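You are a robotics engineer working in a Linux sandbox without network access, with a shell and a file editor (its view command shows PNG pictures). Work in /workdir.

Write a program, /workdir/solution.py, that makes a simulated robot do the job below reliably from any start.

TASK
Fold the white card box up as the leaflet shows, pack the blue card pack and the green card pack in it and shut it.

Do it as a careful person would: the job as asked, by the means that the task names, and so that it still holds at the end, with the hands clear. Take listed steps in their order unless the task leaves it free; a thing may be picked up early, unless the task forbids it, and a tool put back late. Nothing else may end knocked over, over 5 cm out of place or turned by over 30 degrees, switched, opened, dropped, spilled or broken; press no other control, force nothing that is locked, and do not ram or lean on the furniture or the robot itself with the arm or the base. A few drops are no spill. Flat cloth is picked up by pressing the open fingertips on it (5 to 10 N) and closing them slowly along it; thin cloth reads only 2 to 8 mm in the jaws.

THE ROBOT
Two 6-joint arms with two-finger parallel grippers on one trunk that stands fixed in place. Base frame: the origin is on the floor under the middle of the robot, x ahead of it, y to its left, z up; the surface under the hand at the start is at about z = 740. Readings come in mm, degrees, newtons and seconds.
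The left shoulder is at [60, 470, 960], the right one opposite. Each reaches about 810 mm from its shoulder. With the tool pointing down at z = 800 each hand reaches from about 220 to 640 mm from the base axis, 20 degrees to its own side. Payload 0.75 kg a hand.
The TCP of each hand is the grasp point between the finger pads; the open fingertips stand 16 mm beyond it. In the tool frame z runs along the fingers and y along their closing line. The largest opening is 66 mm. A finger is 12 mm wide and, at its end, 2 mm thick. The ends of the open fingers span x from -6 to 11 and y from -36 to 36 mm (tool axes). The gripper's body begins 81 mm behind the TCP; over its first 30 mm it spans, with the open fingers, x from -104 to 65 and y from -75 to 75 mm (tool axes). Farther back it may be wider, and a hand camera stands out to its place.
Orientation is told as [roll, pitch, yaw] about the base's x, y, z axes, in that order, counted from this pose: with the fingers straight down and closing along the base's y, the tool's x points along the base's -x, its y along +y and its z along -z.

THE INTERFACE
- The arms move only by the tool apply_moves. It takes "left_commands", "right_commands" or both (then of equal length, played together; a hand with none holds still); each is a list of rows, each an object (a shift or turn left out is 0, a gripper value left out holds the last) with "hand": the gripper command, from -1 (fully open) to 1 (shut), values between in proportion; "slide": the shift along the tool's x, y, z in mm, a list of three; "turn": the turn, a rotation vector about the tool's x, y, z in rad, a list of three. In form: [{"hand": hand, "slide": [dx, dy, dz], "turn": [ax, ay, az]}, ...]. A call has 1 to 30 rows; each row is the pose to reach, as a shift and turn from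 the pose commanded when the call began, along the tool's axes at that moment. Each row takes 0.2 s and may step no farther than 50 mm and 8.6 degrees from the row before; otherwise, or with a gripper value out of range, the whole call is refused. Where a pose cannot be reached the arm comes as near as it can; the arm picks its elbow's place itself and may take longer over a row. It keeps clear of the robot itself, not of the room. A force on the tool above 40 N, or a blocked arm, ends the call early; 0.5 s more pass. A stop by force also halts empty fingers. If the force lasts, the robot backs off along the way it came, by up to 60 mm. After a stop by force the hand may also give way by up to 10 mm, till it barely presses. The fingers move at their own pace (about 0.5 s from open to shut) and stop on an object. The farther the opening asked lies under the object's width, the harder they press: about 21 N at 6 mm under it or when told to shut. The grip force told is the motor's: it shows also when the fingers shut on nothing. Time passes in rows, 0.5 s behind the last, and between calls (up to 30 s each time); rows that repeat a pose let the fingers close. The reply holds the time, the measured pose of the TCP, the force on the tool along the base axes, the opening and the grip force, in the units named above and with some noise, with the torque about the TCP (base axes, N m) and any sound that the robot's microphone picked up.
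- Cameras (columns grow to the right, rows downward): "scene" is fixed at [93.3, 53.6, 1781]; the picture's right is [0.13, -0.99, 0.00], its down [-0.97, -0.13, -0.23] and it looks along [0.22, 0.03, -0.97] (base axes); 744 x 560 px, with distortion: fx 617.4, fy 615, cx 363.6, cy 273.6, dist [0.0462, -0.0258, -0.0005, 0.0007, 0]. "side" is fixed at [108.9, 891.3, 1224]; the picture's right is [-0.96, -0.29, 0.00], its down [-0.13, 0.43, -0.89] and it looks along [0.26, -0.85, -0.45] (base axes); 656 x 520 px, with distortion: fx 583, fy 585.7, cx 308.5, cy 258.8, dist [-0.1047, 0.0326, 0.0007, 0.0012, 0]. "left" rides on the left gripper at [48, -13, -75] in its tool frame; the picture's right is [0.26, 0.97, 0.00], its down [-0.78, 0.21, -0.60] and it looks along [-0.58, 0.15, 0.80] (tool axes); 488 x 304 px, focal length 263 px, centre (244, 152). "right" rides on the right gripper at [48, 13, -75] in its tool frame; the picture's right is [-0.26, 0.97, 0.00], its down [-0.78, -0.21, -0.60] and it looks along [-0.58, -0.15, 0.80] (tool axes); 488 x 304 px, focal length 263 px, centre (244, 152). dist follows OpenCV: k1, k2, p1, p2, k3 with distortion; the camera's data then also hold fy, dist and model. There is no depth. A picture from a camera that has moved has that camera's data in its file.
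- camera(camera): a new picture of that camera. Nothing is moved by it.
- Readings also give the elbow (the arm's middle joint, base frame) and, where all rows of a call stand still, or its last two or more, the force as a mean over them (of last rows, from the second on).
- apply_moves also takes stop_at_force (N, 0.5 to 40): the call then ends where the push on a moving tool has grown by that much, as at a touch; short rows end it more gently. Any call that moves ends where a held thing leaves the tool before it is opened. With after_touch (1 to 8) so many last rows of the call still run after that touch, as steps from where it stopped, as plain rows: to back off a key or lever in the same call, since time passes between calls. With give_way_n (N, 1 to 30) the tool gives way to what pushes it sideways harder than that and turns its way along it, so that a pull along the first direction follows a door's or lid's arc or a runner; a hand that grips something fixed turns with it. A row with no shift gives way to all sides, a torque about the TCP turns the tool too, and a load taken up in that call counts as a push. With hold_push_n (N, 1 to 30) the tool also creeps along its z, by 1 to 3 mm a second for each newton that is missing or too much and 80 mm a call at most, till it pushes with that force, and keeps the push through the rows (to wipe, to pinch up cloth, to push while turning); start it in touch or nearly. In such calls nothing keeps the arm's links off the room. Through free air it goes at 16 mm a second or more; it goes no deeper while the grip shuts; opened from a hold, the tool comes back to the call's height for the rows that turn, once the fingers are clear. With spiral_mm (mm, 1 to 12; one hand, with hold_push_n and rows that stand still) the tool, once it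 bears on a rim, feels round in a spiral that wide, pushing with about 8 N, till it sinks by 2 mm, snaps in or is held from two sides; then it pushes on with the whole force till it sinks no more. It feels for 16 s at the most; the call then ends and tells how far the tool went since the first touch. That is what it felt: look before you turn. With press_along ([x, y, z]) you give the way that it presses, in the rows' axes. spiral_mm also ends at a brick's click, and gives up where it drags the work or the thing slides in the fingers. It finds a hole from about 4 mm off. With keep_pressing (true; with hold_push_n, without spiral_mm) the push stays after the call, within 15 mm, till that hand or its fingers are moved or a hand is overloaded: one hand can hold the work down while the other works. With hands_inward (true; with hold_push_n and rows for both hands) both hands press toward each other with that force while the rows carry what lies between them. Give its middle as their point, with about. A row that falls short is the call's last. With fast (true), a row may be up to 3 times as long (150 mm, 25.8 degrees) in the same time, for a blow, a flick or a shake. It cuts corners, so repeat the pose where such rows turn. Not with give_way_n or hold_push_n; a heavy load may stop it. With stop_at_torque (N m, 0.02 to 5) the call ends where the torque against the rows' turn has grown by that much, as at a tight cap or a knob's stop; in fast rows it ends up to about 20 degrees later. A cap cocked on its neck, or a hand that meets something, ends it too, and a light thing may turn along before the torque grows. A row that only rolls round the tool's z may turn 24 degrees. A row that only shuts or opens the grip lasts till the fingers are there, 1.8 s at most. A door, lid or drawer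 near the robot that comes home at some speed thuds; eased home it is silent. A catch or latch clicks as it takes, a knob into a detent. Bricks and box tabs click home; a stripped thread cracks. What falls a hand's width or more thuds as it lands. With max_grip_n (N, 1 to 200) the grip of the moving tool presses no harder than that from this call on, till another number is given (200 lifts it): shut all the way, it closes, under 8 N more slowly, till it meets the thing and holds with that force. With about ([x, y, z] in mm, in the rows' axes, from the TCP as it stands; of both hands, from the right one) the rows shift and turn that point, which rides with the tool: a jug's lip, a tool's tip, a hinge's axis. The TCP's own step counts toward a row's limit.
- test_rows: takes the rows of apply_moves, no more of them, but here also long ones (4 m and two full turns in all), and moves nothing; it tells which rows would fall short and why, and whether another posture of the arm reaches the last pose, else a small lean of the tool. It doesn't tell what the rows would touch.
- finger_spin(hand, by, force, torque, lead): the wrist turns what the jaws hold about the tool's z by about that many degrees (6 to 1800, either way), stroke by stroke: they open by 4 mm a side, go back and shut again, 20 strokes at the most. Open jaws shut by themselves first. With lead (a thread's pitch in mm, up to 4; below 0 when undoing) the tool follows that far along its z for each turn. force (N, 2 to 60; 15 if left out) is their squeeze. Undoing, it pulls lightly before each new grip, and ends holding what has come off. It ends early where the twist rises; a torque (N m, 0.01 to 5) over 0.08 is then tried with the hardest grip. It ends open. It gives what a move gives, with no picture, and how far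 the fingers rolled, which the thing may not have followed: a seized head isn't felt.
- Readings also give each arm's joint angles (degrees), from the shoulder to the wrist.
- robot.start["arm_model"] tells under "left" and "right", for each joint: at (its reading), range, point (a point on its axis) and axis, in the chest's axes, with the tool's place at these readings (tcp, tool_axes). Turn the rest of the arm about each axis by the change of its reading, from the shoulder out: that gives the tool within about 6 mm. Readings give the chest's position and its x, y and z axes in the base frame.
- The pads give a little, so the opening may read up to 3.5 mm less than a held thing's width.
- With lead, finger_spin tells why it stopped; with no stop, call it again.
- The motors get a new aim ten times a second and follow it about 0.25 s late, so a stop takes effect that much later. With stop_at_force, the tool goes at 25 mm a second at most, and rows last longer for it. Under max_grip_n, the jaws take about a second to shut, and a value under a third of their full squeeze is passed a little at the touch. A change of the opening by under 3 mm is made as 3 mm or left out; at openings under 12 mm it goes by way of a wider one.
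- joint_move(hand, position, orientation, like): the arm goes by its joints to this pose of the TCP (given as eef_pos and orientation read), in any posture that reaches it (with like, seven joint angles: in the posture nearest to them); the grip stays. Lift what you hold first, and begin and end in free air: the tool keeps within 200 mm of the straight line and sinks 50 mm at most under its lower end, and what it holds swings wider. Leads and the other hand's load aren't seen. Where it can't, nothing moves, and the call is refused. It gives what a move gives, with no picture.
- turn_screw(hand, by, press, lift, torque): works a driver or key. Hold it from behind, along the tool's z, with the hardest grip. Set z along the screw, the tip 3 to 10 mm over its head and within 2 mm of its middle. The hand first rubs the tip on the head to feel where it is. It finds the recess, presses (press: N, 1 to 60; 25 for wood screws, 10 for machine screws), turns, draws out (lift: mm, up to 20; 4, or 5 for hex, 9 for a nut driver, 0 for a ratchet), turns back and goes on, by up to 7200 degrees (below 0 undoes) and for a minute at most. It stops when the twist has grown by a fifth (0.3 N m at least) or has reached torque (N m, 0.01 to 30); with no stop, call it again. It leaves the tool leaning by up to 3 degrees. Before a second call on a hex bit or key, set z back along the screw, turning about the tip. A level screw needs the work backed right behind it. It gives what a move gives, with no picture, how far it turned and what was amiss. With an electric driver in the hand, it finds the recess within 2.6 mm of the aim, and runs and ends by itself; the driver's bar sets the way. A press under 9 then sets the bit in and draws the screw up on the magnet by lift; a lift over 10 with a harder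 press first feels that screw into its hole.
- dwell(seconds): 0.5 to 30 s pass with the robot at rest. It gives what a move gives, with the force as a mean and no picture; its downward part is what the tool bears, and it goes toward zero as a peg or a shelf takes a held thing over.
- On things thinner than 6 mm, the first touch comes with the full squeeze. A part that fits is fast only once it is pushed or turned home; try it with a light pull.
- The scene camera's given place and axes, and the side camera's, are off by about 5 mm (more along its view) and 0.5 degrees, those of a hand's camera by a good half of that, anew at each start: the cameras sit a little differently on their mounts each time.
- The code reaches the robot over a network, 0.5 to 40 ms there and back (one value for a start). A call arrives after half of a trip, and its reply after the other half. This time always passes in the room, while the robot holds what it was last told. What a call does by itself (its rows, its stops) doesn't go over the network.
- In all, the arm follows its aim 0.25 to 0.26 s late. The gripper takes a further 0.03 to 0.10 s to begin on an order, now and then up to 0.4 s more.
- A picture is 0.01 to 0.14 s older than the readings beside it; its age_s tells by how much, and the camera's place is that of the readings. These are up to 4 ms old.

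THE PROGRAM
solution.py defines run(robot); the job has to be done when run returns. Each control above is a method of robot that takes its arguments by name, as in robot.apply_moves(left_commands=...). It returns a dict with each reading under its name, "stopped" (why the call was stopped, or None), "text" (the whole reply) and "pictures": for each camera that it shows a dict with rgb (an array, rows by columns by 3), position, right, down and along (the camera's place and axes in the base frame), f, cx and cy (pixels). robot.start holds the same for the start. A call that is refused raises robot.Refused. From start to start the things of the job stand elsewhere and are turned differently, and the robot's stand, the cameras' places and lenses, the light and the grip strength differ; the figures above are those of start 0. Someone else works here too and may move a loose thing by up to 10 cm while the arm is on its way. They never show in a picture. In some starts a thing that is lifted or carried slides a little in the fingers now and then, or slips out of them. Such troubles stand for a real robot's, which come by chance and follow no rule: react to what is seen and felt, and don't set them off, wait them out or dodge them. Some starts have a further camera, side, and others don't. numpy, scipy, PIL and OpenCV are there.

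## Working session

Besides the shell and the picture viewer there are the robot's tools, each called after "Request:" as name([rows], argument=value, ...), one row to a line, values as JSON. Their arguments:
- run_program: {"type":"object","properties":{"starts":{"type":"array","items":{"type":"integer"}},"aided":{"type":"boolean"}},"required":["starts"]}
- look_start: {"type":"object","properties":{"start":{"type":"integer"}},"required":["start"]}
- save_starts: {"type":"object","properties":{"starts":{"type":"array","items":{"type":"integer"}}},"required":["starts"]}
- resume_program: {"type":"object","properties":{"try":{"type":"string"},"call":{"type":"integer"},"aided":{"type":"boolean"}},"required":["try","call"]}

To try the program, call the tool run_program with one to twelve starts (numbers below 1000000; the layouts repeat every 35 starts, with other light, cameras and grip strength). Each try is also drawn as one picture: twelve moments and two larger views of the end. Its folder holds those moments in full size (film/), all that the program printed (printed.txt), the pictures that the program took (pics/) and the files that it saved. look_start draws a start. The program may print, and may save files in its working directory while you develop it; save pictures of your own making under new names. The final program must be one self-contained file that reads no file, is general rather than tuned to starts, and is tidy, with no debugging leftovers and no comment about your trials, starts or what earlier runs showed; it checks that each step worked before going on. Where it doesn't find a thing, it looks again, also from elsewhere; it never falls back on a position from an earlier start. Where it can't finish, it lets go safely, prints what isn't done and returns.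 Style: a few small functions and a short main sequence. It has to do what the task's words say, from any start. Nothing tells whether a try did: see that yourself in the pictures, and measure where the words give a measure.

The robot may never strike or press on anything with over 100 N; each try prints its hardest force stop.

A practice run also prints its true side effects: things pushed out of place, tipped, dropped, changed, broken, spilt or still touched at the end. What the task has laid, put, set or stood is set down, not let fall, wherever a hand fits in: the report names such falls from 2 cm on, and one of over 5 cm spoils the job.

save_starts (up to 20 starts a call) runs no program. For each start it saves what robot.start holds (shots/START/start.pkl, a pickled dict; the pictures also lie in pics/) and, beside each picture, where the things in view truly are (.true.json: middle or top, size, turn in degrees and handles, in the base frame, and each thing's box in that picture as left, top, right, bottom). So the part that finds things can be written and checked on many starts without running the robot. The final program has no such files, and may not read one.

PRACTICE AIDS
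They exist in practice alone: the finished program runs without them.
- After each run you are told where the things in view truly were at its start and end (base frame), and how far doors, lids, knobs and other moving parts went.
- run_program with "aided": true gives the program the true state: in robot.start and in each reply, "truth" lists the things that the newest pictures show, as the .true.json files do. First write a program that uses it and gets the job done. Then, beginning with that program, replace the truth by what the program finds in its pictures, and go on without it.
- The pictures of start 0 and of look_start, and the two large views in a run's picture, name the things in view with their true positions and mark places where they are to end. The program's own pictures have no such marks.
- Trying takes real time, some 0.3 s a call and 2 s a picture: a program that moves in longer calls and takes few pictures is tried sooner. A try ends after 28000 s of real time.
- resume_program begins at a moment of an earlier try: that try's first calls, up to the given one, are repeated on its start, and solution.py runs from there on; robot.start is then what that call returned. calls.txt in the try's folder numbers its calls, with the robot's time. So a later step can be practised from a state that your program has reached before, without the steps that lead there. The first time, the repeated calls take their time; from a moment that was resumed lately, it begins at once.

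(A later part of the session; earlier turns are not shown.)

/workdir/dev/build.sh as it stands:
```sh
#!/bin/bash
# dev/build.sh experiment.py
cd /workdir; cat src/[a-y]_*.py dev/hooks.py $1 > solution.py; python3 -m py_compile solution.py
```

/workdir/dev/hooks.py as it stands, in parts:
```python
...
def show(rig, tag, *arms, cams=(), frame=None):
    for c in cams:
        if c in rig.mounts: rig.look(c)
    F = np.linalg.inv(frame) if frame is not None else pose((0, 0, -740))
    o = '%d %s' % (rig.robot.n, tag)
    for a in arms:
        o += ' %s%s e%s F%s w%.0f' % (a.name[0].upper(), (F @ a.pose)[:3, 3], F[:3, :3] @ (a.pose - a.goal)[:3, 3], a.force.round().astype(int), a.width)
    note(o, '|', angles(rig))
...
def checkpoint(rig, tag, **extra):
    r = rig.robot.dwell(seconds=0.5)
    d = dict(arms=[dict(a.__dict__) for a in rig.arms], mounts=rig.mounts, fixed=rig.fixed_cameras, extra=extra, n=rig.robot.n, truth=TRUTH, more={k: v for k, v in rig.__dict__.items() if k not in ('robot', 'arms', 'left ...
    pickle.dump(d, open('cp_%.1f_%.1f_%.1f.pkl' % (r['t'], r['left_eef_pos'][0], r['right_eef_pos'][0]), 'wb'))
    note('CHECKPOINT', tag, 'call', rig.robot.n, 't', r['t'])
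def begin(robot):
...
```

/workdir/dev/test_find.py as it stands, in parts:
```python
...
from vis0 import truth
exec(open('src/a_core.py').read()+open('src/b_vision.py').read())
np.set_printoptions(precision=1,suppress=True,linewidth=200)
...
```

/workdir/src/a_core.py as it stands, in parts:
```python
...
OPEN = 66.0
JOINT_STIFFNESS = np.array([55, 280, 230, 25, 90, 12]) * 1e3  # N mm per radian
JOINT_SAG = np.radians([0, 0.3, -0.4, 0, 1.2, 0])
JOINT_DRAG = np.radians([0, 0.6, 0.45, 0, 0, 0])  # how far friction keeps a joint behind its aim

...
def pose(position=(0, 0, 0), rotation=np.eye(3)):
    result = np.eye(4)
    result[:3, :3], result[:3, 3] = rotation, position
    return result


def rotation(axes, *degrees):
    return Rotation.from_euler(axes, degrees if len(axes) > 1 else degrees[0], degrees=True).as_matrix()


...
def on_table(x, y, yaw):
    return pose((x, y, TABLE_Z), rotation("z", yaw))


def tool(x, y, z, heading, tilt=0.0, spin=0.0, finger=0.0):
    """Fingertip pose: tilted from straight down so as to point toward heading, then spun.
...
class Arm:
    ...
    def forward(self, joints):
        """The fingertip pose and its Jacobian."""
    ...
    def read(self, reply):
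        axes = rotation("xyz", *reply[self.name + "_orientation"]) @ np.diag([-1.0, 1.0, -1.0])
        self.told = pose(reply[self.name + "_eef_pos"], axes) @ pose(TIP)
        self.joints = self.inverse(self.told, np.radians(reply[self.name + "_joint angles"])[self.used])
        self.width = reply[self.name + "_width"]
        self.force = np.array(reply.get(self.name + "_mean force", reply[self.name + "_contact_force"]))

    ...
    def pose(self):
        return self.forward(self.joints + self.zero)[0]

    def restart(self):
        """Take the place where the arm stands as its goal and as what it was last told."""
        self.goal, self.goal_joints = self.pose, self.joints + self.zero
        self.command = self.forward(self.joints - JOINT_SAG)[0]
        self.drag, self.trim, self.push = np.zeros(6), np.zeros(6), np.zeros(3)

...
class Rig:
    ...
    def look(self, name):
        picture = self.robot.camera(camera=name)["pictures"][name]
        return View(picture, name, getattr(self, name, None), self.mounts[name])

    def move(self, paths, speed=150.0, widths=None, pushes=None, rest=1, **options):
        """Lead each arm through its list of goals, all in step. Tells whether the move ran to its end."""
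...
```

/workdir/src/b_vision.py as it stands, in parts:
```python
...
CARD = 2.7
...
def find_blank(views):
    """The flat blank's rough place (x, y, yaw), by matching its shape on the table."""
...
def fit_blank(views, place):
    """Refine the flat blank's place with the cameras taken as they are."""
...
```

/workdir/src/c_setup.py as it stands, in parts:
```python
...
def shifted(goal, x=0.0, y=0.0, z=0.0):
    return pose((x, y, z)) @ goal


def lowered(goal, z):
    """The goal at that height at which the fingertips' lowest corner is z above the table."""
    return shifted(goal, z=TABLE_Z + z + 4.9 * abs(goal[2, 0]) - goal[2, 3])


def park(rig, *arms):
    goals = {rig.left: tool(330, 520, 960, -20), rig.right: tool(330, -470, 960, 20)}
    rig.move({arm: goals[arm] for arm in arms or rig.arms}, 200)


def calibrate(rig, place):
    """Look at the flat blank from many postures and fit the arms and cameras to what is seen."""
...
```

```bash
cd /workdir; python3 - <<'E'
s=open('src/a_core.py').read()
s=s.replace("np.array([55, 280, 230, 25, 90, 12])","np.array([65, 280, 230, 80, 100, 20])")
s=s.replace("np.radians([0, 0.3, -0.4, 0, 1.2, 0])","np.radians([0, 0.45, 0.05, 0.3, 0, -0.2])").replace("[0, 0.6, 0.45, 0, 0, 0]","[0.08, 0.75, 0.42, 0, 0.15, 0]")
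s=s.replace("self.command = self.forward(self.joints - JOINT_SAG)[0]","self.command = self.told")
open('src/a_core.py','w').write(s)
E
cat > dev/x1.py <<'E'
def run(robot):
    rig, st = begin(robot); L, R = rig.arms
    if not st:
        park(rig)
        views = [rig.look('scene')]
        place = calibrate(rig, fit_blank(views, find_blank(views)))
        checkpoint(rig, 'cal', place=place)
    else: place = st['place']
    B = on_table(*place); show(rig, 'start')
    hold = lowered(B @ tool(-20, 30, 0, -80, 30), CARD)
    def edge(r, a, dz=0):
        a = np.radians(a)
        return B @ pose((86.4 + r * np.cos(a), -25, r * np.sin(a) + 2.6 + dz), rotation('y', 12)) @ tool(0, 0, 0, 90, 28, 0, -33)
    rig.move({L: shifted(hold, z=40), R: edge(68, 0, 40)})
    rig.move({L: shifted(hold, z=6), R: edge(68, 0, 6)}, 60); show(rig, 'above', L, R, frame=B)
    rig.move({L: hold, R: edge(68, 0)}, 30, pushes={L: np.array([0, 0, -20.]), R: np.array([0, 0, -3.])}, rest=2); show(rig, 'down', L, R, frame=B, cams=['right'])
    rig.move({R: edge(58, 0)}, 20, pushes={L: np.array([5, 0, -20.]), R: np.array([-10, 0, -1.])}, rest=2); show(rig, 'in', L, R, frame=B, cams=['right'])
    for a in (3, 6, 9, 12, 15, 18, 21, 24, 27, 30, 35, 40, 45, 50, 55, 60):
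        rig.move({R: edge(58, a)}, 20, pushes={R: -10 * np.array([np.cos(np.radians(a)), 0, np.sin(np.radians(a))])}, rest=2); show(rig, 'a%d' % a, R, frame=B, cams=['right'] if a % 15 == 0 else [])
        if (R.pose - R.goal)[0, 3] < -20: break
    rig.move({R: shifted(R.goal, z=50)}, 60, pushes={R: np.zeros(3)}); show(rig, 'off', R, frame=B, cams=['side'])
    for i in range(2):
        rig.robot.dwell(seconds=5); show(rig, 'wait')
E
dev/build.sh dev/x1.py
```

```text
(no output)
```

Request:
run_program(starts=[10], aided=true)

```text
start 10: the program ran to its end; ended at 116 s after 61 calls; force stops 0; side effects: order box is still touched; picture: runs/008_start10/film.png
truly, at the start (base frame, mm): white card box middle [325.0, 65.0, 741.0], turned -7.0 degrees; blue card pack middle [506.0, -212.0, 748.0], turned 19.0 degrees; white card box inside top [325.0, 67.0, 743.0], turned -7.0 degrees; green card pack middle [441.0, 472.0, 748.0], turned 21.0 degrees; white card box right lid wing middle [454.0, 256.0, 741.0], turned to 0.0 degrees (shut 90.0, open 0.0); white card box lid flap middle [362.0, 358.0, 741.0], turned to 0.0 degrees (shut 90.0, open 0.0); white card box lid middle [350.0, 265.0, 741.0], turned to -0.0 degrees (shut 90.0, open 0.0); white card box right back ear middle [452.0, 151.0, 741.0], turned to 0.0 degrees (shut 90.0, open 0.0); white card box front wall middle [312.0, -37.0, 741.0], turned to -0.0 degrees (shut 90.0, open 0.0); white card box wall top middle [308.0, -69.0, 741.0], turned to -0.0 degrees (shut 90.0, open 0.0); white card box inner wall middle [305.0, -101.0, 741.0], turned to -0.0 degrees (shut 90.0, open 0.0); white card box left front ear middle [198.0, -20.0, 741.0], turned to -0.0 degrees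 (shut 90.0, open 0.0); white card box back wall middle [338.0, 168.0, 741.0], turned to -0.0 degrees (shut 90.0, open 0.0); white card box left lid wing middle [248.0, 281.0, 741.0], turned to 0.0 degrees (shut 90.0, open 0.0); white card box left side middle [211.0, 80.0, 741.0], turned to -0.0 degrees (shut 90.0, open 0.0); white card box right front ear middle [427.0, -48.0, 741.0], turned to -0.0 degrees (shut 90.0, open 0.0)
truly, at the end (base frame, mm): white card box middle [322.0, 61.0, 741.0], turned -10.0 degrees; blue card pack middle [506.0, -212.0, 748.0], turned 19.0 degrees; white card box inside top [322.0, 63.0, 743.0], turned -10.0 degrees; green card pack middle [441.0, 472.0, 748.0], turned 21.0 degrees; white card box back wall middle [340.0, 163.0, 741.0], turned to 0.0 degrees (shut 90.0, open 0.0); white card box left side middle [208.0, 81.0, 742.0], turned to 0.0 degrees (shut 90.0, open 0.0); white card box left back ear middle [226.0, 180.0, 742.0], turned to 0.0 degrees (shut 90.0, open 0.0); white card box right side middle [434.0, 41.0, 750.0], turned to 17.3 degrees (shut 90.0, open 0.0); white card box right front ear middle [416.0, -58.0, 750.0], turned to -0.0 degrees (shut 90.0, open 0.0); white card box right back ear middle [452.0, 139.0, 750.0], turned to 0.0 degrees (shut 90.0, open 0.0); white card box front wall middle [303.0, -41.0, 742.0], turned to 0.0 degrees (shut 90.0, open 0.0); white card box lid middle [357.0, 259.0, 742.0], turned to -0.0 degrees (shut 90.0, open 0.0); white card box left front ear middle [190.0, -17.0, 742.0], turned to 0.0 degrees (shut 90.0, open 0.0); white card box wall top middle [298.0, -73.0, 742.0], turned to -0.0 degrees (shut 90.0, open 0.0); white card box left lid wing middle [256.0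, 281.0, 742.0], turned to 0.0 degrees (shut 90.0, open 0.0); white card box right lid wing middle [460.0, 244.0, 742.0], turned to -0.0 degrees (shut 90.0, open 0.0)
truly, parts that move: white card box right lid wing turns from 90 (shut) to 0 (open) degrees: 0 at the start, 0 to 0 on the way, -0 at the end; white card box lid flap turns from 90 (shut) to 0 (open) degrees: 0 at the start, 0 to 0 on the way, 0 at the end; white card box lid turns from 90 (shut) to 0 (open) degrees: -0 at the start, -0 to -0 on the way, -0 at the end; white card box right back ear turns from 90 (shut) to 0 (open) degrees: 0 at the start, 0 to 0 on the way, 0 at the end; white card box front wall turns from 90 (shut) to 0 (open) degrees: -0 at the start, -0 to -0 on the way, 0 at the end; white card box wall top turns from 90 (shut) to 0 (open) degrees: -0 at the start, -0 to -0 on the way, -0 at the end; white card box inner wall turns from 90 (shut) to 0 (open) degrees: -0 at the start, -0 to -0 on the way, -0 at the end; white card box left front ear turns from 90 (shut) to 0 (open) degrees: -0 at the start, -0 to -0 on the way, 0 at the end
```

```bash
cd /workdir; cat $(ls -d runs/* | tail -1)/log.txt
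```

```text
calibrated [329.   66.9  -7.1] 0.8947368421052632 [ 0.1  0.2 -0.1 -0.8 -0.7  2.4] [-0.5  0.3 -0.7  1.7 -0.3 -3. ]
CHECKPOINT cal call 31 t 74.9
31 start | box[325  65 741] -7 t0 
33 above L[-16.4  32.9  12. ] e[3.6 2.9 0.9] F[-2  2  2] w66 R[121.5 -23.5  16.9] e[-0.7  1.5  1.4] F[-4 -3  1] w66 | box[325  65 741] -7 t0 
35 down L[-16.6  33.9   5.3] e[3.4 3.9 0.1] F[-2  7 24] w66 R[121.4 -24.    9.3] e[-0.8  1.  -0.2] F[-3 -4  5] w66 | box[325  65 741] -7 t0 
37 in L[-16.5  33.6   5.3] e[3.5 3.6 0.1] F[-9  8 28] w66 R[112.1 -25.2   8.9] e[-0.1 -0.2 -0.6] F[15  3 -1] w66 | box[325  65 741] -7 t0 
38 a3 R[111.2 -26.8   9. ] e[-0.8 -1.8 -3.5] F[16  3 -2] w66 | box[325  65 741] -8 t0 
39 a6 R[110.6 -27.9   9.8] e[-1.2 -2.9 -5.7] F[16  3 -3] w66 | box[324  64 741] -8 t0 
40 a9 R[110.4 -28.8  11.9] e[-1.  -3.8 -6.6] F[16  3 -3] w66 | box[324  64 741] -8 t0 SF=3
41 a12 R[109.3 -30.8  12. ] e[-1.6 -5.8 -9.6] F[14  1 -3] w66 | box[323  63 741] -9 t0 SF=3
43 a15 R[109.2 -31.   13.8] e[ -1.   -6.  -10.7] F[14  1 -3] w66 | box[323  63 741] -9 t0 SF=4
44 a18 R[109.1 -31.3  15.7] e[ -0.2  -6.3 -11.7] F[15  3 -3] w66 | box[323  63 741] -9 t0 SF=7
45 a21 R[108.4 -32.3  18.4] e[  0.2  -7.3 -11.9] F[16  3 -3] w66 | box[323  63 741] -9 t0 SF=9
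46 a24 R[107.5 -33.   20.1] e[  0.4  -8.  -13. ] F[15  3 -3] w66 | box[322  62 741] -9 t0 SF=11
47 a27 R[107.  -33.4  21.3] e[  1.2  -8.4 -14.5] F[14  3 -3] w66 | box[322  62 741] -9 t0 SF=12
49 a30 R[106.2 -34.2  23. ] e[  1.9  -9.2 -15.5] F[15  3 -3] w66 | box[322  62 741] -10 t0 SF=14
50 a35 R[104.9 -35.4  26.7] e[  3.2 -10.4 -16. ] F[14  3 -3] w66 | box[321  61 741] -10 t0 SF=18
51 a40 R[103.3 -35.4  30.8] e[  4.7 -10.4 -15.9] F[13  3 -2] w66 | box[321  61 741] -10 t0 SF=22
53 a45 R[ 99.9 -35.5  37.8] e[  4.7 -10.5 -12.7] F[13  3 -1] w66 | box[321  61 741] -10 t0 SF=30
54 a50 R[ 98.9 -35.5  39.8] e[  7.5 -10.5 -14.1] F[12  3 -1] w66 | box[321  61 741] -10 t0 SF=32
55 a55 R[ 94.5 -35.3  45.7] e[  7.1 -10.3 -11.3] F[13  4  1] w66 | box[321  61 741] -10 t0 SF=39
57 a60 R[ 92.1 -35.2  48.6] e[  9.  -10.2 -11.1] F[11  3  1] w66 | box[321  61 741] -10 t0 SF=43
59 off R[ 81.2 -24.1 107.9] e[-2.   0.9 -1.8] F[ 0  0 -2] w66 | box[321  61 741] -10 t0 SF=17
60 wait | box[321  61 741] -10 t0 SF=17
61 wait | box[322  61 741] -10 t0 SF=17
```

```bash
cd /workdir && ls && ls runs dev src && cat src/a_core.py
```

```text
__pycache__
dev
pics
runs
shots
solution.py
src
start0
tmp
dev:
build.sh
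calfit.py
env.py
fingerfit.py
flatfit.py
hooks.py
ident.py
kin.py
lib0.py
mont.py
test_find.py
vis0.py
x1.py

runs:
003_start0
004_start10
005_start10
006_start14
006_start32
006_start33
007_start10
008_start10

src:
a_core.py
b_vision.py
c_setup.py
"""Fold up the mailer box, put both card packs in it and shut it."""
import cv2
import numpy as np
from scipy.ndimage import map_coordinates
from scipy.optimize import least_squares
from scipy.spatial.transform import Rotation

TABLE_Z = 740.0
TIP = np.array([3.0, 0.0, 16.0])  # middle of the fingertips, from the TCP in tool axes
OPEN = 66.0
JOINT_STIFFNESS = np.array([65, 280, 230, 80, 100, 20]) * 1e3  # N mm per radian
JOINT_SAG = np.radians([0, 0.45, 0.05, 0.3, 0, -0.2])
JOINT_DRAG = np.radians([0.08, 0.75, 0.42, 0, 0.15, 0])  # how far friction keeps a joint behind its aim


class Failed(Exception):
    """A step could not be done."""


# ---------------------------------------------------------------- poses

def pose(position=(0, 0, 0), rotation=np.eye(3)):
    result = np.eye(4)
    result[:3, :3], result[:3, 3] = rotation, position
    return result


def rotation(axes, *degrees):
    return Rotation.from_euler(axes, degrees if len(axes) > 1 else degrees[0], degrees=True).as_matrix()


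def turn_of(matrix):
    return cv2.Rodrigues(np.ascontiguousarray(matrix[:3, :3]))[0].ravel()


def turned(vector):
    return cv2.Rodrigues(np.array(vector, float))[0]


def apply(frame, points):
    return np.asarray(points, float) @ frame[:3, :3].T + frame[:3, 3]


def on_table(x, y, yaw):
    return pose((x, y, TABLE_Z), rotation("z", yaw))


def tool(x, y, z, heading, tilt=0.0, spin=0.0, finger=0.0):
    """Fingertip pose: tilted from straight down so as to point toward heading, then spun.

    At spin 0 the fingers close across the heading. finger is the working point's place on the closing line.
    """
    axes = rotation("ZYZ", heading, -tilt, spin) @ np.diag([-1.0, 1.0, -1.0])
    return pose((x, y, z), axes) @ pose((0, -finger, 0))


def between(a, b, share):
    turn = turn_of(a[:3, :3].T @ b[:3, :3])
    return pose(a[:3, 3] + share * (b[:3, 3] - a[:3, 3]), a[:3, :3] @ turned(share * turn))


# ---------------------------------------------------------------- arms

class Arm:
    """One arm's kinematics. True joint angles are the read ones plus `zero`."""

    def __init__(self, name, start):
        model = start["arm_model"][name]
        self.name = name
        self.used = [i for i, axis in enumerate(model["axis"]) if any(axis)]
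        self.at = np.radians(model["at"])[self.used]
        self.limits = np.radians(model["range"])[self.used].T
        self.points = np.add(model["point"], start["chest position"])[self.used]
        self.axes = np.array(model["axis"])[self.used]
        tool_axes = Rotation.from_matrix(np.transpose(model["tool_axes"])).as_matrix()
        self.home = pose(np.add(model["tcp"], start["chest position"]), tool_axes) @ pose(TIP)
        self.zero = np.zeros(6)
        self.read(start)
        self.restart()

    def forward(self, joints):
        """The fingertip pose and its Jacobian."""
        frame, points, axes = np.eye(4), [], []
        for point, axis, angle in zip(self.points, self.axes, joints - self.at):
            points.append(apply(frame, point))
            axes.append(frame[:3, :3] @ axis)
            turn = turned(axis * angle)
            frame = frame @ pose(point - turn @ point, turn)
        frame = frame @ self.home
        return frame, np.hstack([np.cross(axes, frame[:3, 3] - points), axes]).T

    def inverse(self, goal, joints):
        weight = np.array([1, 1, 1, 100, 100, 100])
        for _ in range(60):
            frame, jacobian = self.forward(joints)
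            error = weight * np.r_[goal[:3, 3] - frame[:3, 3], turn_of(goal[:3, :3] @ frame[:3, :3].T)]
            if np.abs(error).max() < 0.02:
                break
            jacobian = jacobian * weight[:, None]
            step = np.linalg.solve(jacobian.T @ jacobian + (4 + error @ error) * np.eye(6), jacobian.T @ error)
            joints = np.clip(joints + step, *self.limits)
        return joints

    def read(self, reply):
        axes = rotation("xyz", *reply[self.name + "_orientation"]) @ np.diag([-1.0, 1.0, -1.0])
        self.told = pose(reply[self.name + "_eef_pos"], axes) @ pose(TIP)
        self.joints = self.inverse(self.told, np.radians(reply[self.name + "_joint angles"])[self.used])
        self.width = reply[self.name + "_width"]
        self.force = np.array(reply.get(self.name + "_mean force", reply[self.name + "_contact_force"]))

    @property
    def pose(self):
        return self.forward(self.joints + self.zero)[0]

    def restart(self):
        """Take the place where the arm stands as its goal and as what it was last told."""
        self.goal, self.goal_joints = self.pose, self.joints + self.zero
        self.command = self.told
        self.drag, self.trim, self.push = np.zeros(6), np.zeros(6), np.zeros(3)

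    def command_for(self, goal, push):
        """What to ask of the soft joints so that the fingertips come to goal and press with push."""
        joints = self.inverse(goal, self.goal_joints)
        self.drag = np.clip(self.drag + 3 * (joints - self.goal_joints), -JOINT_DRAG, JOINT_DRAG)
        self.goal, self.goal_joints, self.push = goal, joints, push
        load = self.forward(joints)[1][:3].T @ push / JOINT_STIFFNESS
        return self.forward(joints - self.zero - JOINT_SAG + self.drag + self.trim + load)[0]


class Rig:
    """Both arms and the cameras. Goals are true fingertip poses in the base frame."""

    def __init__(self, robot):
        self.robot = robot
        self.left, self.right = self.arms = Arm("left", robot.start), Arm("right", robot.start)
        self.mounts = {name: np.zeros(6) for name in robot.start["pictures"]}
        self.fixed_cameras = [name for name in ("scene", "side") if name in self.mounts]

    def look(self, name):
        picture = self.robot.camera(camera=name)["pictures"][name]
        return View(picture, name, getattr(self, name, None), self.mounts[name])

    def move(self, paths, speed=150.0, widths=None, pushes=None, rest=1, **options):
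        """Lead each arm through its list of goals, all in step. Tells whether the move ran to its end."""
        widths, pushes = widths or {}, pushes or {}
        paths = {arm: np.reshape(path, (-1, 4, 4)) for arm, path in paths.items()}
        legs = max([len(path) for path in paths.values()], default=1)
        paths = {arm: [arm.goal, *paths.get(arm, [arm.goal] * legs)] for arm in {*paths, *widths, *pushes}}
        steps = {arm: [] for arm in paths}
        for leg in range(legs):
            spans = [np.linalg.inv(path[leg]) @ path[leg + 1] for path in paths.values()]
            count = 1 + int(max(max(np.linalg.norm(span[:3, 3]) / (0.2 * speed),
                                    np.linalg.norm(turn_of(span)) / 0.11) for span in spans))
            for arm, path in paths.items():
                steps[arm] += [between(path[leg], path[leg + 1], (i + 1) / count) for i in range(count)]
        commands = {}
        for arm, goals in steps.items():
            ramp = np.linspace(arm.push, pushes.get(arm, arm.push), len(goals) + 1)[1:]
            commands[arm] = [arm.command_for(goal, push) for goal, push in zip(goals, ramp)]
            commands[arm] += commands[arm][-1:] * rest
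        return all(self.send({arm: rows[first:first + 30] for arm, rows in commands.items()}, widths, options)
                   for first in range(0, len(commands[arm]), 30))

    def send(self, commands, widths, options):
        rows = {}
        for arm, poses in commands.items():
            grip = {"hand": 1 - 2 * widths[arm] / OPEN} if arm in widths else {}
            spans = [pose(TIP) @ np.linalg.inv(arm.command) @ command @ pose(-TIP) for command in poses]
            rows[arm.name + "_commands"] = [
                {"slide": span[:3, 3].tolist(), "turn": Rotation.from_matrix(span[:3, :3]).as_rotvec().tolist(), **grip}
                for span in spans]
        reply = self.robot.apply_moves(**rows, **options)
        for arm in self.arms:
            arm.read(reply)
        for arm, poses in commands.items():
            arm.command = poses[-1]
            if reply["stopped"]:
                arm.restart()
        return not reply["stopped"]

    def settle(self, *arms, within=1.0):
        """In free air, take out what is left between the fingertips and their goals."""
        for _ in range(4):
            astray = [arm for arm in arms if np.linalg.norm((arm.goal - arm.pose)[:3, 3]) > within]
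            if not astray:
                return
            for arm in astray:
                arm.trim = np.clip(arm.trim + arm.goal_joints - arm.joints - arm.zero, -0.04, 0.04)
            self.move({arm: arm.goal for arm in astray})
```

```bash
cd /workdir && cat src/b_vision.py
```

```text
# ---------------------------------------------------------------- the box
# Box frame: origin under the middle of the floor, y toward the lid, x toward the far side, z up.

CARD = 2.7


def mirrored(half):
    return half + [(-x, y) for x, y in reversed(half)]


def box_panels():
    """name: (parent, a point on the crease, the crease's axis, outline as it lies flat)"""
    panels = {
        "floor": (None, (0, 0), (0, 0), mirrored([(86.4, -74.1), (86.4, 74.1)])),
        "front": ("floor", (0, -74.1), (-1, 0), mirrored([(87.7, -132.1), (87.7, -74.1)])),
        "rim": ("front", (0, -132.1), (-1, 0), mirrored([(83.4, -138.9), (83.4, -132.1)])),
        "inner": ("rim", (0, -138.9), (-1, 0), mirrored(
            [(29.5, -194.3), (33, -197.3), (62.5, -197.3), (66, -194.3), (81, -194.3), (83.4, -138.9)])),
        "back": ("floor", (0, 74.1), (1, 0), mirrored([(86.4, 74.1), (86.4, 132.1)])),
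        "lid": ("back", (0, 132.1), (1, 0), mirrored([(82, 132.1), (82, 270.1)])),
        "flap": ("lid", (0, 270.1), (1, 0), mirrored([(76.5, 270.1), (65, 319.3)])),
    }
    wall = np.array([(86.4, -70.6), (144.4, -70.6), (144.4, 70.6), (86.4, 70.6)])
    ear = np.array([(89.5, 70.6), (142.3, 70.6), (142.3, 110), (131.5, 130), (89.5, 130)])
    wing = np.array([(82, 139), (91, 140.5), (100, 146), (110, 156.5), (121.5, 173.5), (131, 192.5),
                     (131, 243), (82, 262.5)])
    for name, side in (("far", 1), ("near", -1)):
        panels[name + " side"] = ("floor", (86.4 * side, 0), (0, -side), (wall * (side, 1))[::side])
        panels[name + " wing"] = ("lid", (82 * side, 0), (0, -side), (wing * (side, 1))[::side])
        for word, end in (("back", 1), ("front", -1)):
            panels[f"{name} {word} ear"] = (name + " side", (0, 70.6 * end), (end, 0), (ear * (side, end))[::side * end])
    return panels


PANELS = box_panels()


def inside(outline, points):
    """Which of the 2-D points lie within the outline."""
    a = np.asarray(outline, float)
    b = np.roll(a, -1, axis=0)
    x, y = points[..., 0, None], points[..., 1, None]
    crossing = a[:, 0] + (y - a[:, 1]) * (b[:, 0] - a[:, 0]) / (b[:, 1] - a[:, 1] + 1e-9)
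    return (((a[:, 1] > y) != (b[:, 1] > y)) & (x < crossing)).sum(-1) % 2 == 1


def on_blank(points):
    return np.any([inside(panel[3], points) for panel in PANELS.values()], axis=0)


def cut_edges(outline):
    """Points along a panel's cut edges, and the outward direction at each."""
    points, outward = [], []
    for a, b in zip(np.array(outline), np.roll(outline, -1, axis=0)):
        length = np.linalg.norm(b - a)
        along = (b - a) / length
        for distance in np.arange(4, length - 3, 4):
            points.append(a + distance * along)
            outward.append((along[1], -along[0]))
    points, outward = np.pad(points, ((0, 0), (0, 1))), np.pad(outward, ((0, 0), (0, 1)))
    cut = ~on_blank(points + 0.5 * outward)
    return points[cut], outward[cut]


def flat_marks():
    """What shows of the flat blank: its rim, and the slits and slots as dark lines."""
    points, outward = map(np.concatenate, zip(*[cut_edges(panel[3]) for panel in PANELS.values()]))
    rim = ~on_blank(points + 5 * outward)
    lines = [(side * x, -67, 0, 0, 1, 0) for side in (1, -1) for x in range(32, 64, 3)]
    lines += [(side * x, end * y, 0, 1, 0, 0) for side in (1, -1) for x, end in ((88.6, -1), (88, 1))
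              for y in range(77, 128, 3)]
    marks = np.r_[np.c_[points, outward][rim], lines]
    return marks[:, :3] + (0, 0, CARD), marks[:, 3:], np.arange(len(marks)) >= rim.sum()


def finger_marks():
    """Points on the open fingertips' outline as a hand camera sees it, and the outline's direction there."""
    lines = [((-3.3, 33, 0), (3.4, 33, 0), 1, np.linspace(0.15, 0.85, 5)),
             ((4.9, 34.2, 0), (10.3, 45.2, -26), 1, np.linspace(0.15, 1, 12)),
             ((-4.8, 33, 0), (-13.7, 35.3, -26), -1, np.linspace(0.15, 1, 12))]
    points = np.array([a + share * np.subtract(b, a) for a, b, _, shares in lines for share in shares])
    along = np.array([np.subtract(b, a) * sign / 10 for a, b, sign, shares in lines for _ in shares])
    return np.r_[points, points * (1, -1, 1)], np.r_[along, along * (-1, 1, -1)]


# ---------------------------------------------------------------- pictures

class View:
    """A picture with the true place of its camera."""

    def __init__(self, picture, name, arm, mount):
        self.name, self.arm = name, arm
        self.rgb = cv2.GaussianBlur(np.asarray(picture["rgb"], np.float32), (0, 0), 0.8)
        self.focal = np.array([picture["f"], picture.get("fy", picture["f"])])
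        self.centre = np.array([picture["cx"], picture["cy"]]) - 0.5
        self.distortion = picture.get("dist", np.zeros(5))
        self.given = pose(picture["position"], np.transpose([picture[key] for key in ("right", "down", "along")]))
        if arm:
            self.joints, self.given = arm.joints, np.linalg.inv(arm.told) @ self.given
        self.place(mount, arm.zero if arm else None)

    def place(self, mount, zero):
        self.carrier = self.arm.forward(self.joints + zero)[0] if self.arm else np.eye(4)
        self.frame = self.carrier @ self.given @ pose(mount[:3], turned(mount[3:]))

    def project(self, points):
        local = (points - self.frame[:3, 3]) @ self.frame[:3, :3]
        x, y = np.moveaxis(np.clip(local[..., :2] / np.maximum(local[..., 2:], 1e-3), -3, 3), -1, 0)
        k1, k2, p1, p2, k3 = self.distortion
        r = np.minimum(x * x + y * y, 1.2)
        gain = 1 + r * (k1 + r * (k2 + r * k3))
        return self.centre + self.focal * np.stack([x * gain + 2 * p1 * x * y + p2 * (r + 2 * x * x),
                                                    y * gain + 2 * p2 * x * y + p1 * (r + 2 * y * y)], -1)

    def across(self, points, along):
        """Where points on an edge show, and the unit direction across that edge in the picture."""
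        pixels = self.project(points)
        normals = (self.project(points + along) - pixels)[:, ::-1] * (1, -1)
        return pixels, normals / (np.linalg.norm(normals, axis=1, keepdims=True) + 1e-9)

    def from_above(self, image, xs, ys, z):
        """The image laid on a level grid: rows go with xs, columns with ys."""
        grid = np.stack(np.meshgrid(xs, ys, [z], indexing="ij"), -1)[:, :, 0]
        return cv2.remap(image, self.project(grid).astype(np.float32), None, cv2.INTER_LINEAR)

    def robot_mask(self):
        red = self.rgb[..., 0]
        dark = np.uint8((red < 0.4 * np.percentile(red, 95)) & (red < 1.6 * self.rgb[..., 2] + 15))
        return cv2.dilate(cv2.morphologyEx(dark, cv2.MORPH_OPEN, np.ones((9, 9))), np.ones((7, 7)))

    def card_or_table(self):
        """+1 where the picture shows white card, -1 where it shows the wooden table, 0 elsewhere."""
        red, green, blue = np.moveaxis(self.rgb + 4, -1, 0)
        tint = np.log(red / blue)
        lit = red > 0.3 * np.percentile(red, 95)
        card = np.median(tint[blue >= np.percentile(blue, 95)])
        white = (np.abs(tint - card) < 0.3) & (blue > 0.45 * np.percentile(blue, 97))
        return np.float32(white) - np.float32(lit & (tint > card + 0.35) & (red > green))


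def sample(image, pixels, outside=np.nan):
    return map_coordinates(image, [pixels[..., 1], pixels[..., 0]], np.float32, order=1, cval=outside)


def find_blank(views):
    """The flat blank's rough place (x, y, yaw), by matching its shape on the table."""
    xs, ys, span = np.arange(-240, 1000, 4.0), np.arange(-640, 860, 4.0), np.arange(-360, 361, 4.0)
    seen = np.mean([view.from_above(view.card_or_table(), xs, ys, TABLE_Z + CARD) for view in views], axis=0)
    shape = np.float32(on_blank(np.stack(np.meshgrid(span, span, indexing="ij"), -1)))
    shape = 2 * shape - cv2.dilate(shape, np.ones((11, 11))) - 0.8 * cv2.erode(shape, np.ones((11, 11)))
    best = (0.0, None)
    for yaw in range(-180, 180, 2):
        template = cv2.warpAffine(shape, cv2.getRotationMatrix2D((90, 90), yaw, 1), shape.shape)
        _, score, _, (column, row) = cv2.minMaxLoc(cv2.matchTemplate(seen, template, cv2.TM_CCORR))
        if score > best[0]:
            best = (score, np.array([xs[row + 90], ys[column + 90], yaw], float))
    return best[1] if best[0] > 0.2 * np.abs(shape).sum() else None


def match_blank(view, place, reach):
    """Pair marks of the flat blank with the edges near them: (box points, pixels, normals)."""
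    points, outward, is_line = FLAT_MARKS
    frame = on_table(*place)
    world, outward = apply(frame, points), outward @ frame[:3, :3].T
    pixels, normals = view.across(world, np.cross(outward, (0, 0, 1)))
    shifts = np.arange(-reach, reach + 0.1, 0.25)
    wide = 1.5 + 2.5 * np.abs(np.sum((view.project(world + outward) - pixels) * normals, 1, keepdims=True))
    blue = view.rgb[..., 2] / np.percentile(view.rgb[..., 2], 95)

    def level(offset, image=blue):
        return sample(image, pixels[:, None] + normals[:, None] * (shifts + offset)[..., None])

    line = np.minimum(level(-wide), level(wide)) - (level(-wide / 3) + level(0 * wide) + level(wide / 3)) / 3
    score = np.where(is_line[:, None], line, level(-np.ones((1, 1))) - level(np.ones((1, 1))))
    score = np.nan_to_num(score) * (level(0 * wide, view.robot_mask()) == 0)
    found = score.max(1) > 0.12
    return points[found], (pixels + normals * shifts[score.argmax(1), None])[found], normals[found]


def match_fingers(view, reach):
    """Pair the open fingertips' outline with the edges near it: (tool points, pixels, normals)."""
    points, along = finger_marks()
    pixels, normals = view.across(apply(view.carrier, points), along @ view.carrier[:3, :3].T)
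    shifts = np.arange(-reach, reach, 0.1)
    spots = pixels[:, None] + normals[:, None] * shifts[:, None]
    red = np.sqrt(view.rgb[..., 0] + 10)
    score = np.nan_to_num(sample(red, spots + normals[:, None]) - sample(red, spots - normals[:, None]))
    score *= sample(red, spots - 3 * normals[:, None]) < 0.65 * red.max()
    found = score.max(1) > 1
    return points[found], (pixels + normals * shifts[score.argmax(1), None])[found], normals[found]


def misfit(view, frame, match):
    points, pixels, normals = match
    return np.sum((view.project(apply(frame, points)) - pixels) * normals, axis=1)


def fit_blank(views, place):
    """Refine the flat blank's place with the cameras taken as they are."""
    for reach in (10, 5, 3):
        matches = [match_blank(view, place, reach) for view in views]
        place = least_squares(
            lambda x: np.concatenate([misfit(v, on_table(*x), m) for v, m in zip(views, matches)] + [(x - place) / 50]),
            place, loss="cauchy", f_scale=reach / 4).x
    return place


def fit_rig(rig, views, place):
    """Fit joint zeros, camera mounts and the blank's place to views of the flat blank.

    Gives that place and the share of the marks that agree in the worst hand view.
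    """
    names = list(rig.mounts)
    spread = np.array([[0.03, 0.02, 0.02, 0.05, 0.05, 0.05]] * 2 + [
        [6, 6, 10, 0.01, 0.01, 0.01] if name in rig.fixed_cameras else [3, 3, 3, 0.005, 0.005, 0.005] for name in names])

    def install(x):
        values = x[3:].reshape(-1, 6) * spread
        rig.left.zero, rig.right.zero = values[:2]
        rig.mounts = dict(zip(names, values[2:]))
        for view in views:
            view.place(rig.mounts[view.name], view.arm and view.arm.zero)
        return place + x[:3]

    def errors(x):
        frame = on_table(*install(x))
        parts = [misfit(view, frame, match) for view, match in zip(views, blank)]
        parts += [misfit(view, view.carrier, match) for view, match in fingers]
        parts = np.concatenate(parts)
        return np.r_[np.sign(parts) * np.sqrt(np.log1p((parts * 6 / reach) ** 2)), x[:3] / 10, 2 * x[3:]]

    x = np.zeros(3 + spread.size)
    for reach in (45, 35, 25, 18, 12, 7, 4, 3):
        now = install(x)
        blank = [match_blank(view, now, reach if view.arm else min(reach, 10)) for view in views]
        fingers = [(view, match_fingers(view, min(reach, 22))) for view in views if view.arm]
        x = least_squares(errors, x, max_nfev=8).x
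    frame = on_table(*install(x))
    agree = [np.sum(np.abs(misfit(v, frame, m)) < 1.5) / (len(m[0]) + 10) for v, m in zip(views, blank) if v.arm]
    for arm in rig.arms:
        arm.goal_joints = arm.goal_joints + arm.zero
        arm.goal = arm.forward(arm.goal_joints)[0]
    return install(x), min(agree)


FLAT_MARKS = flat_marks()
```

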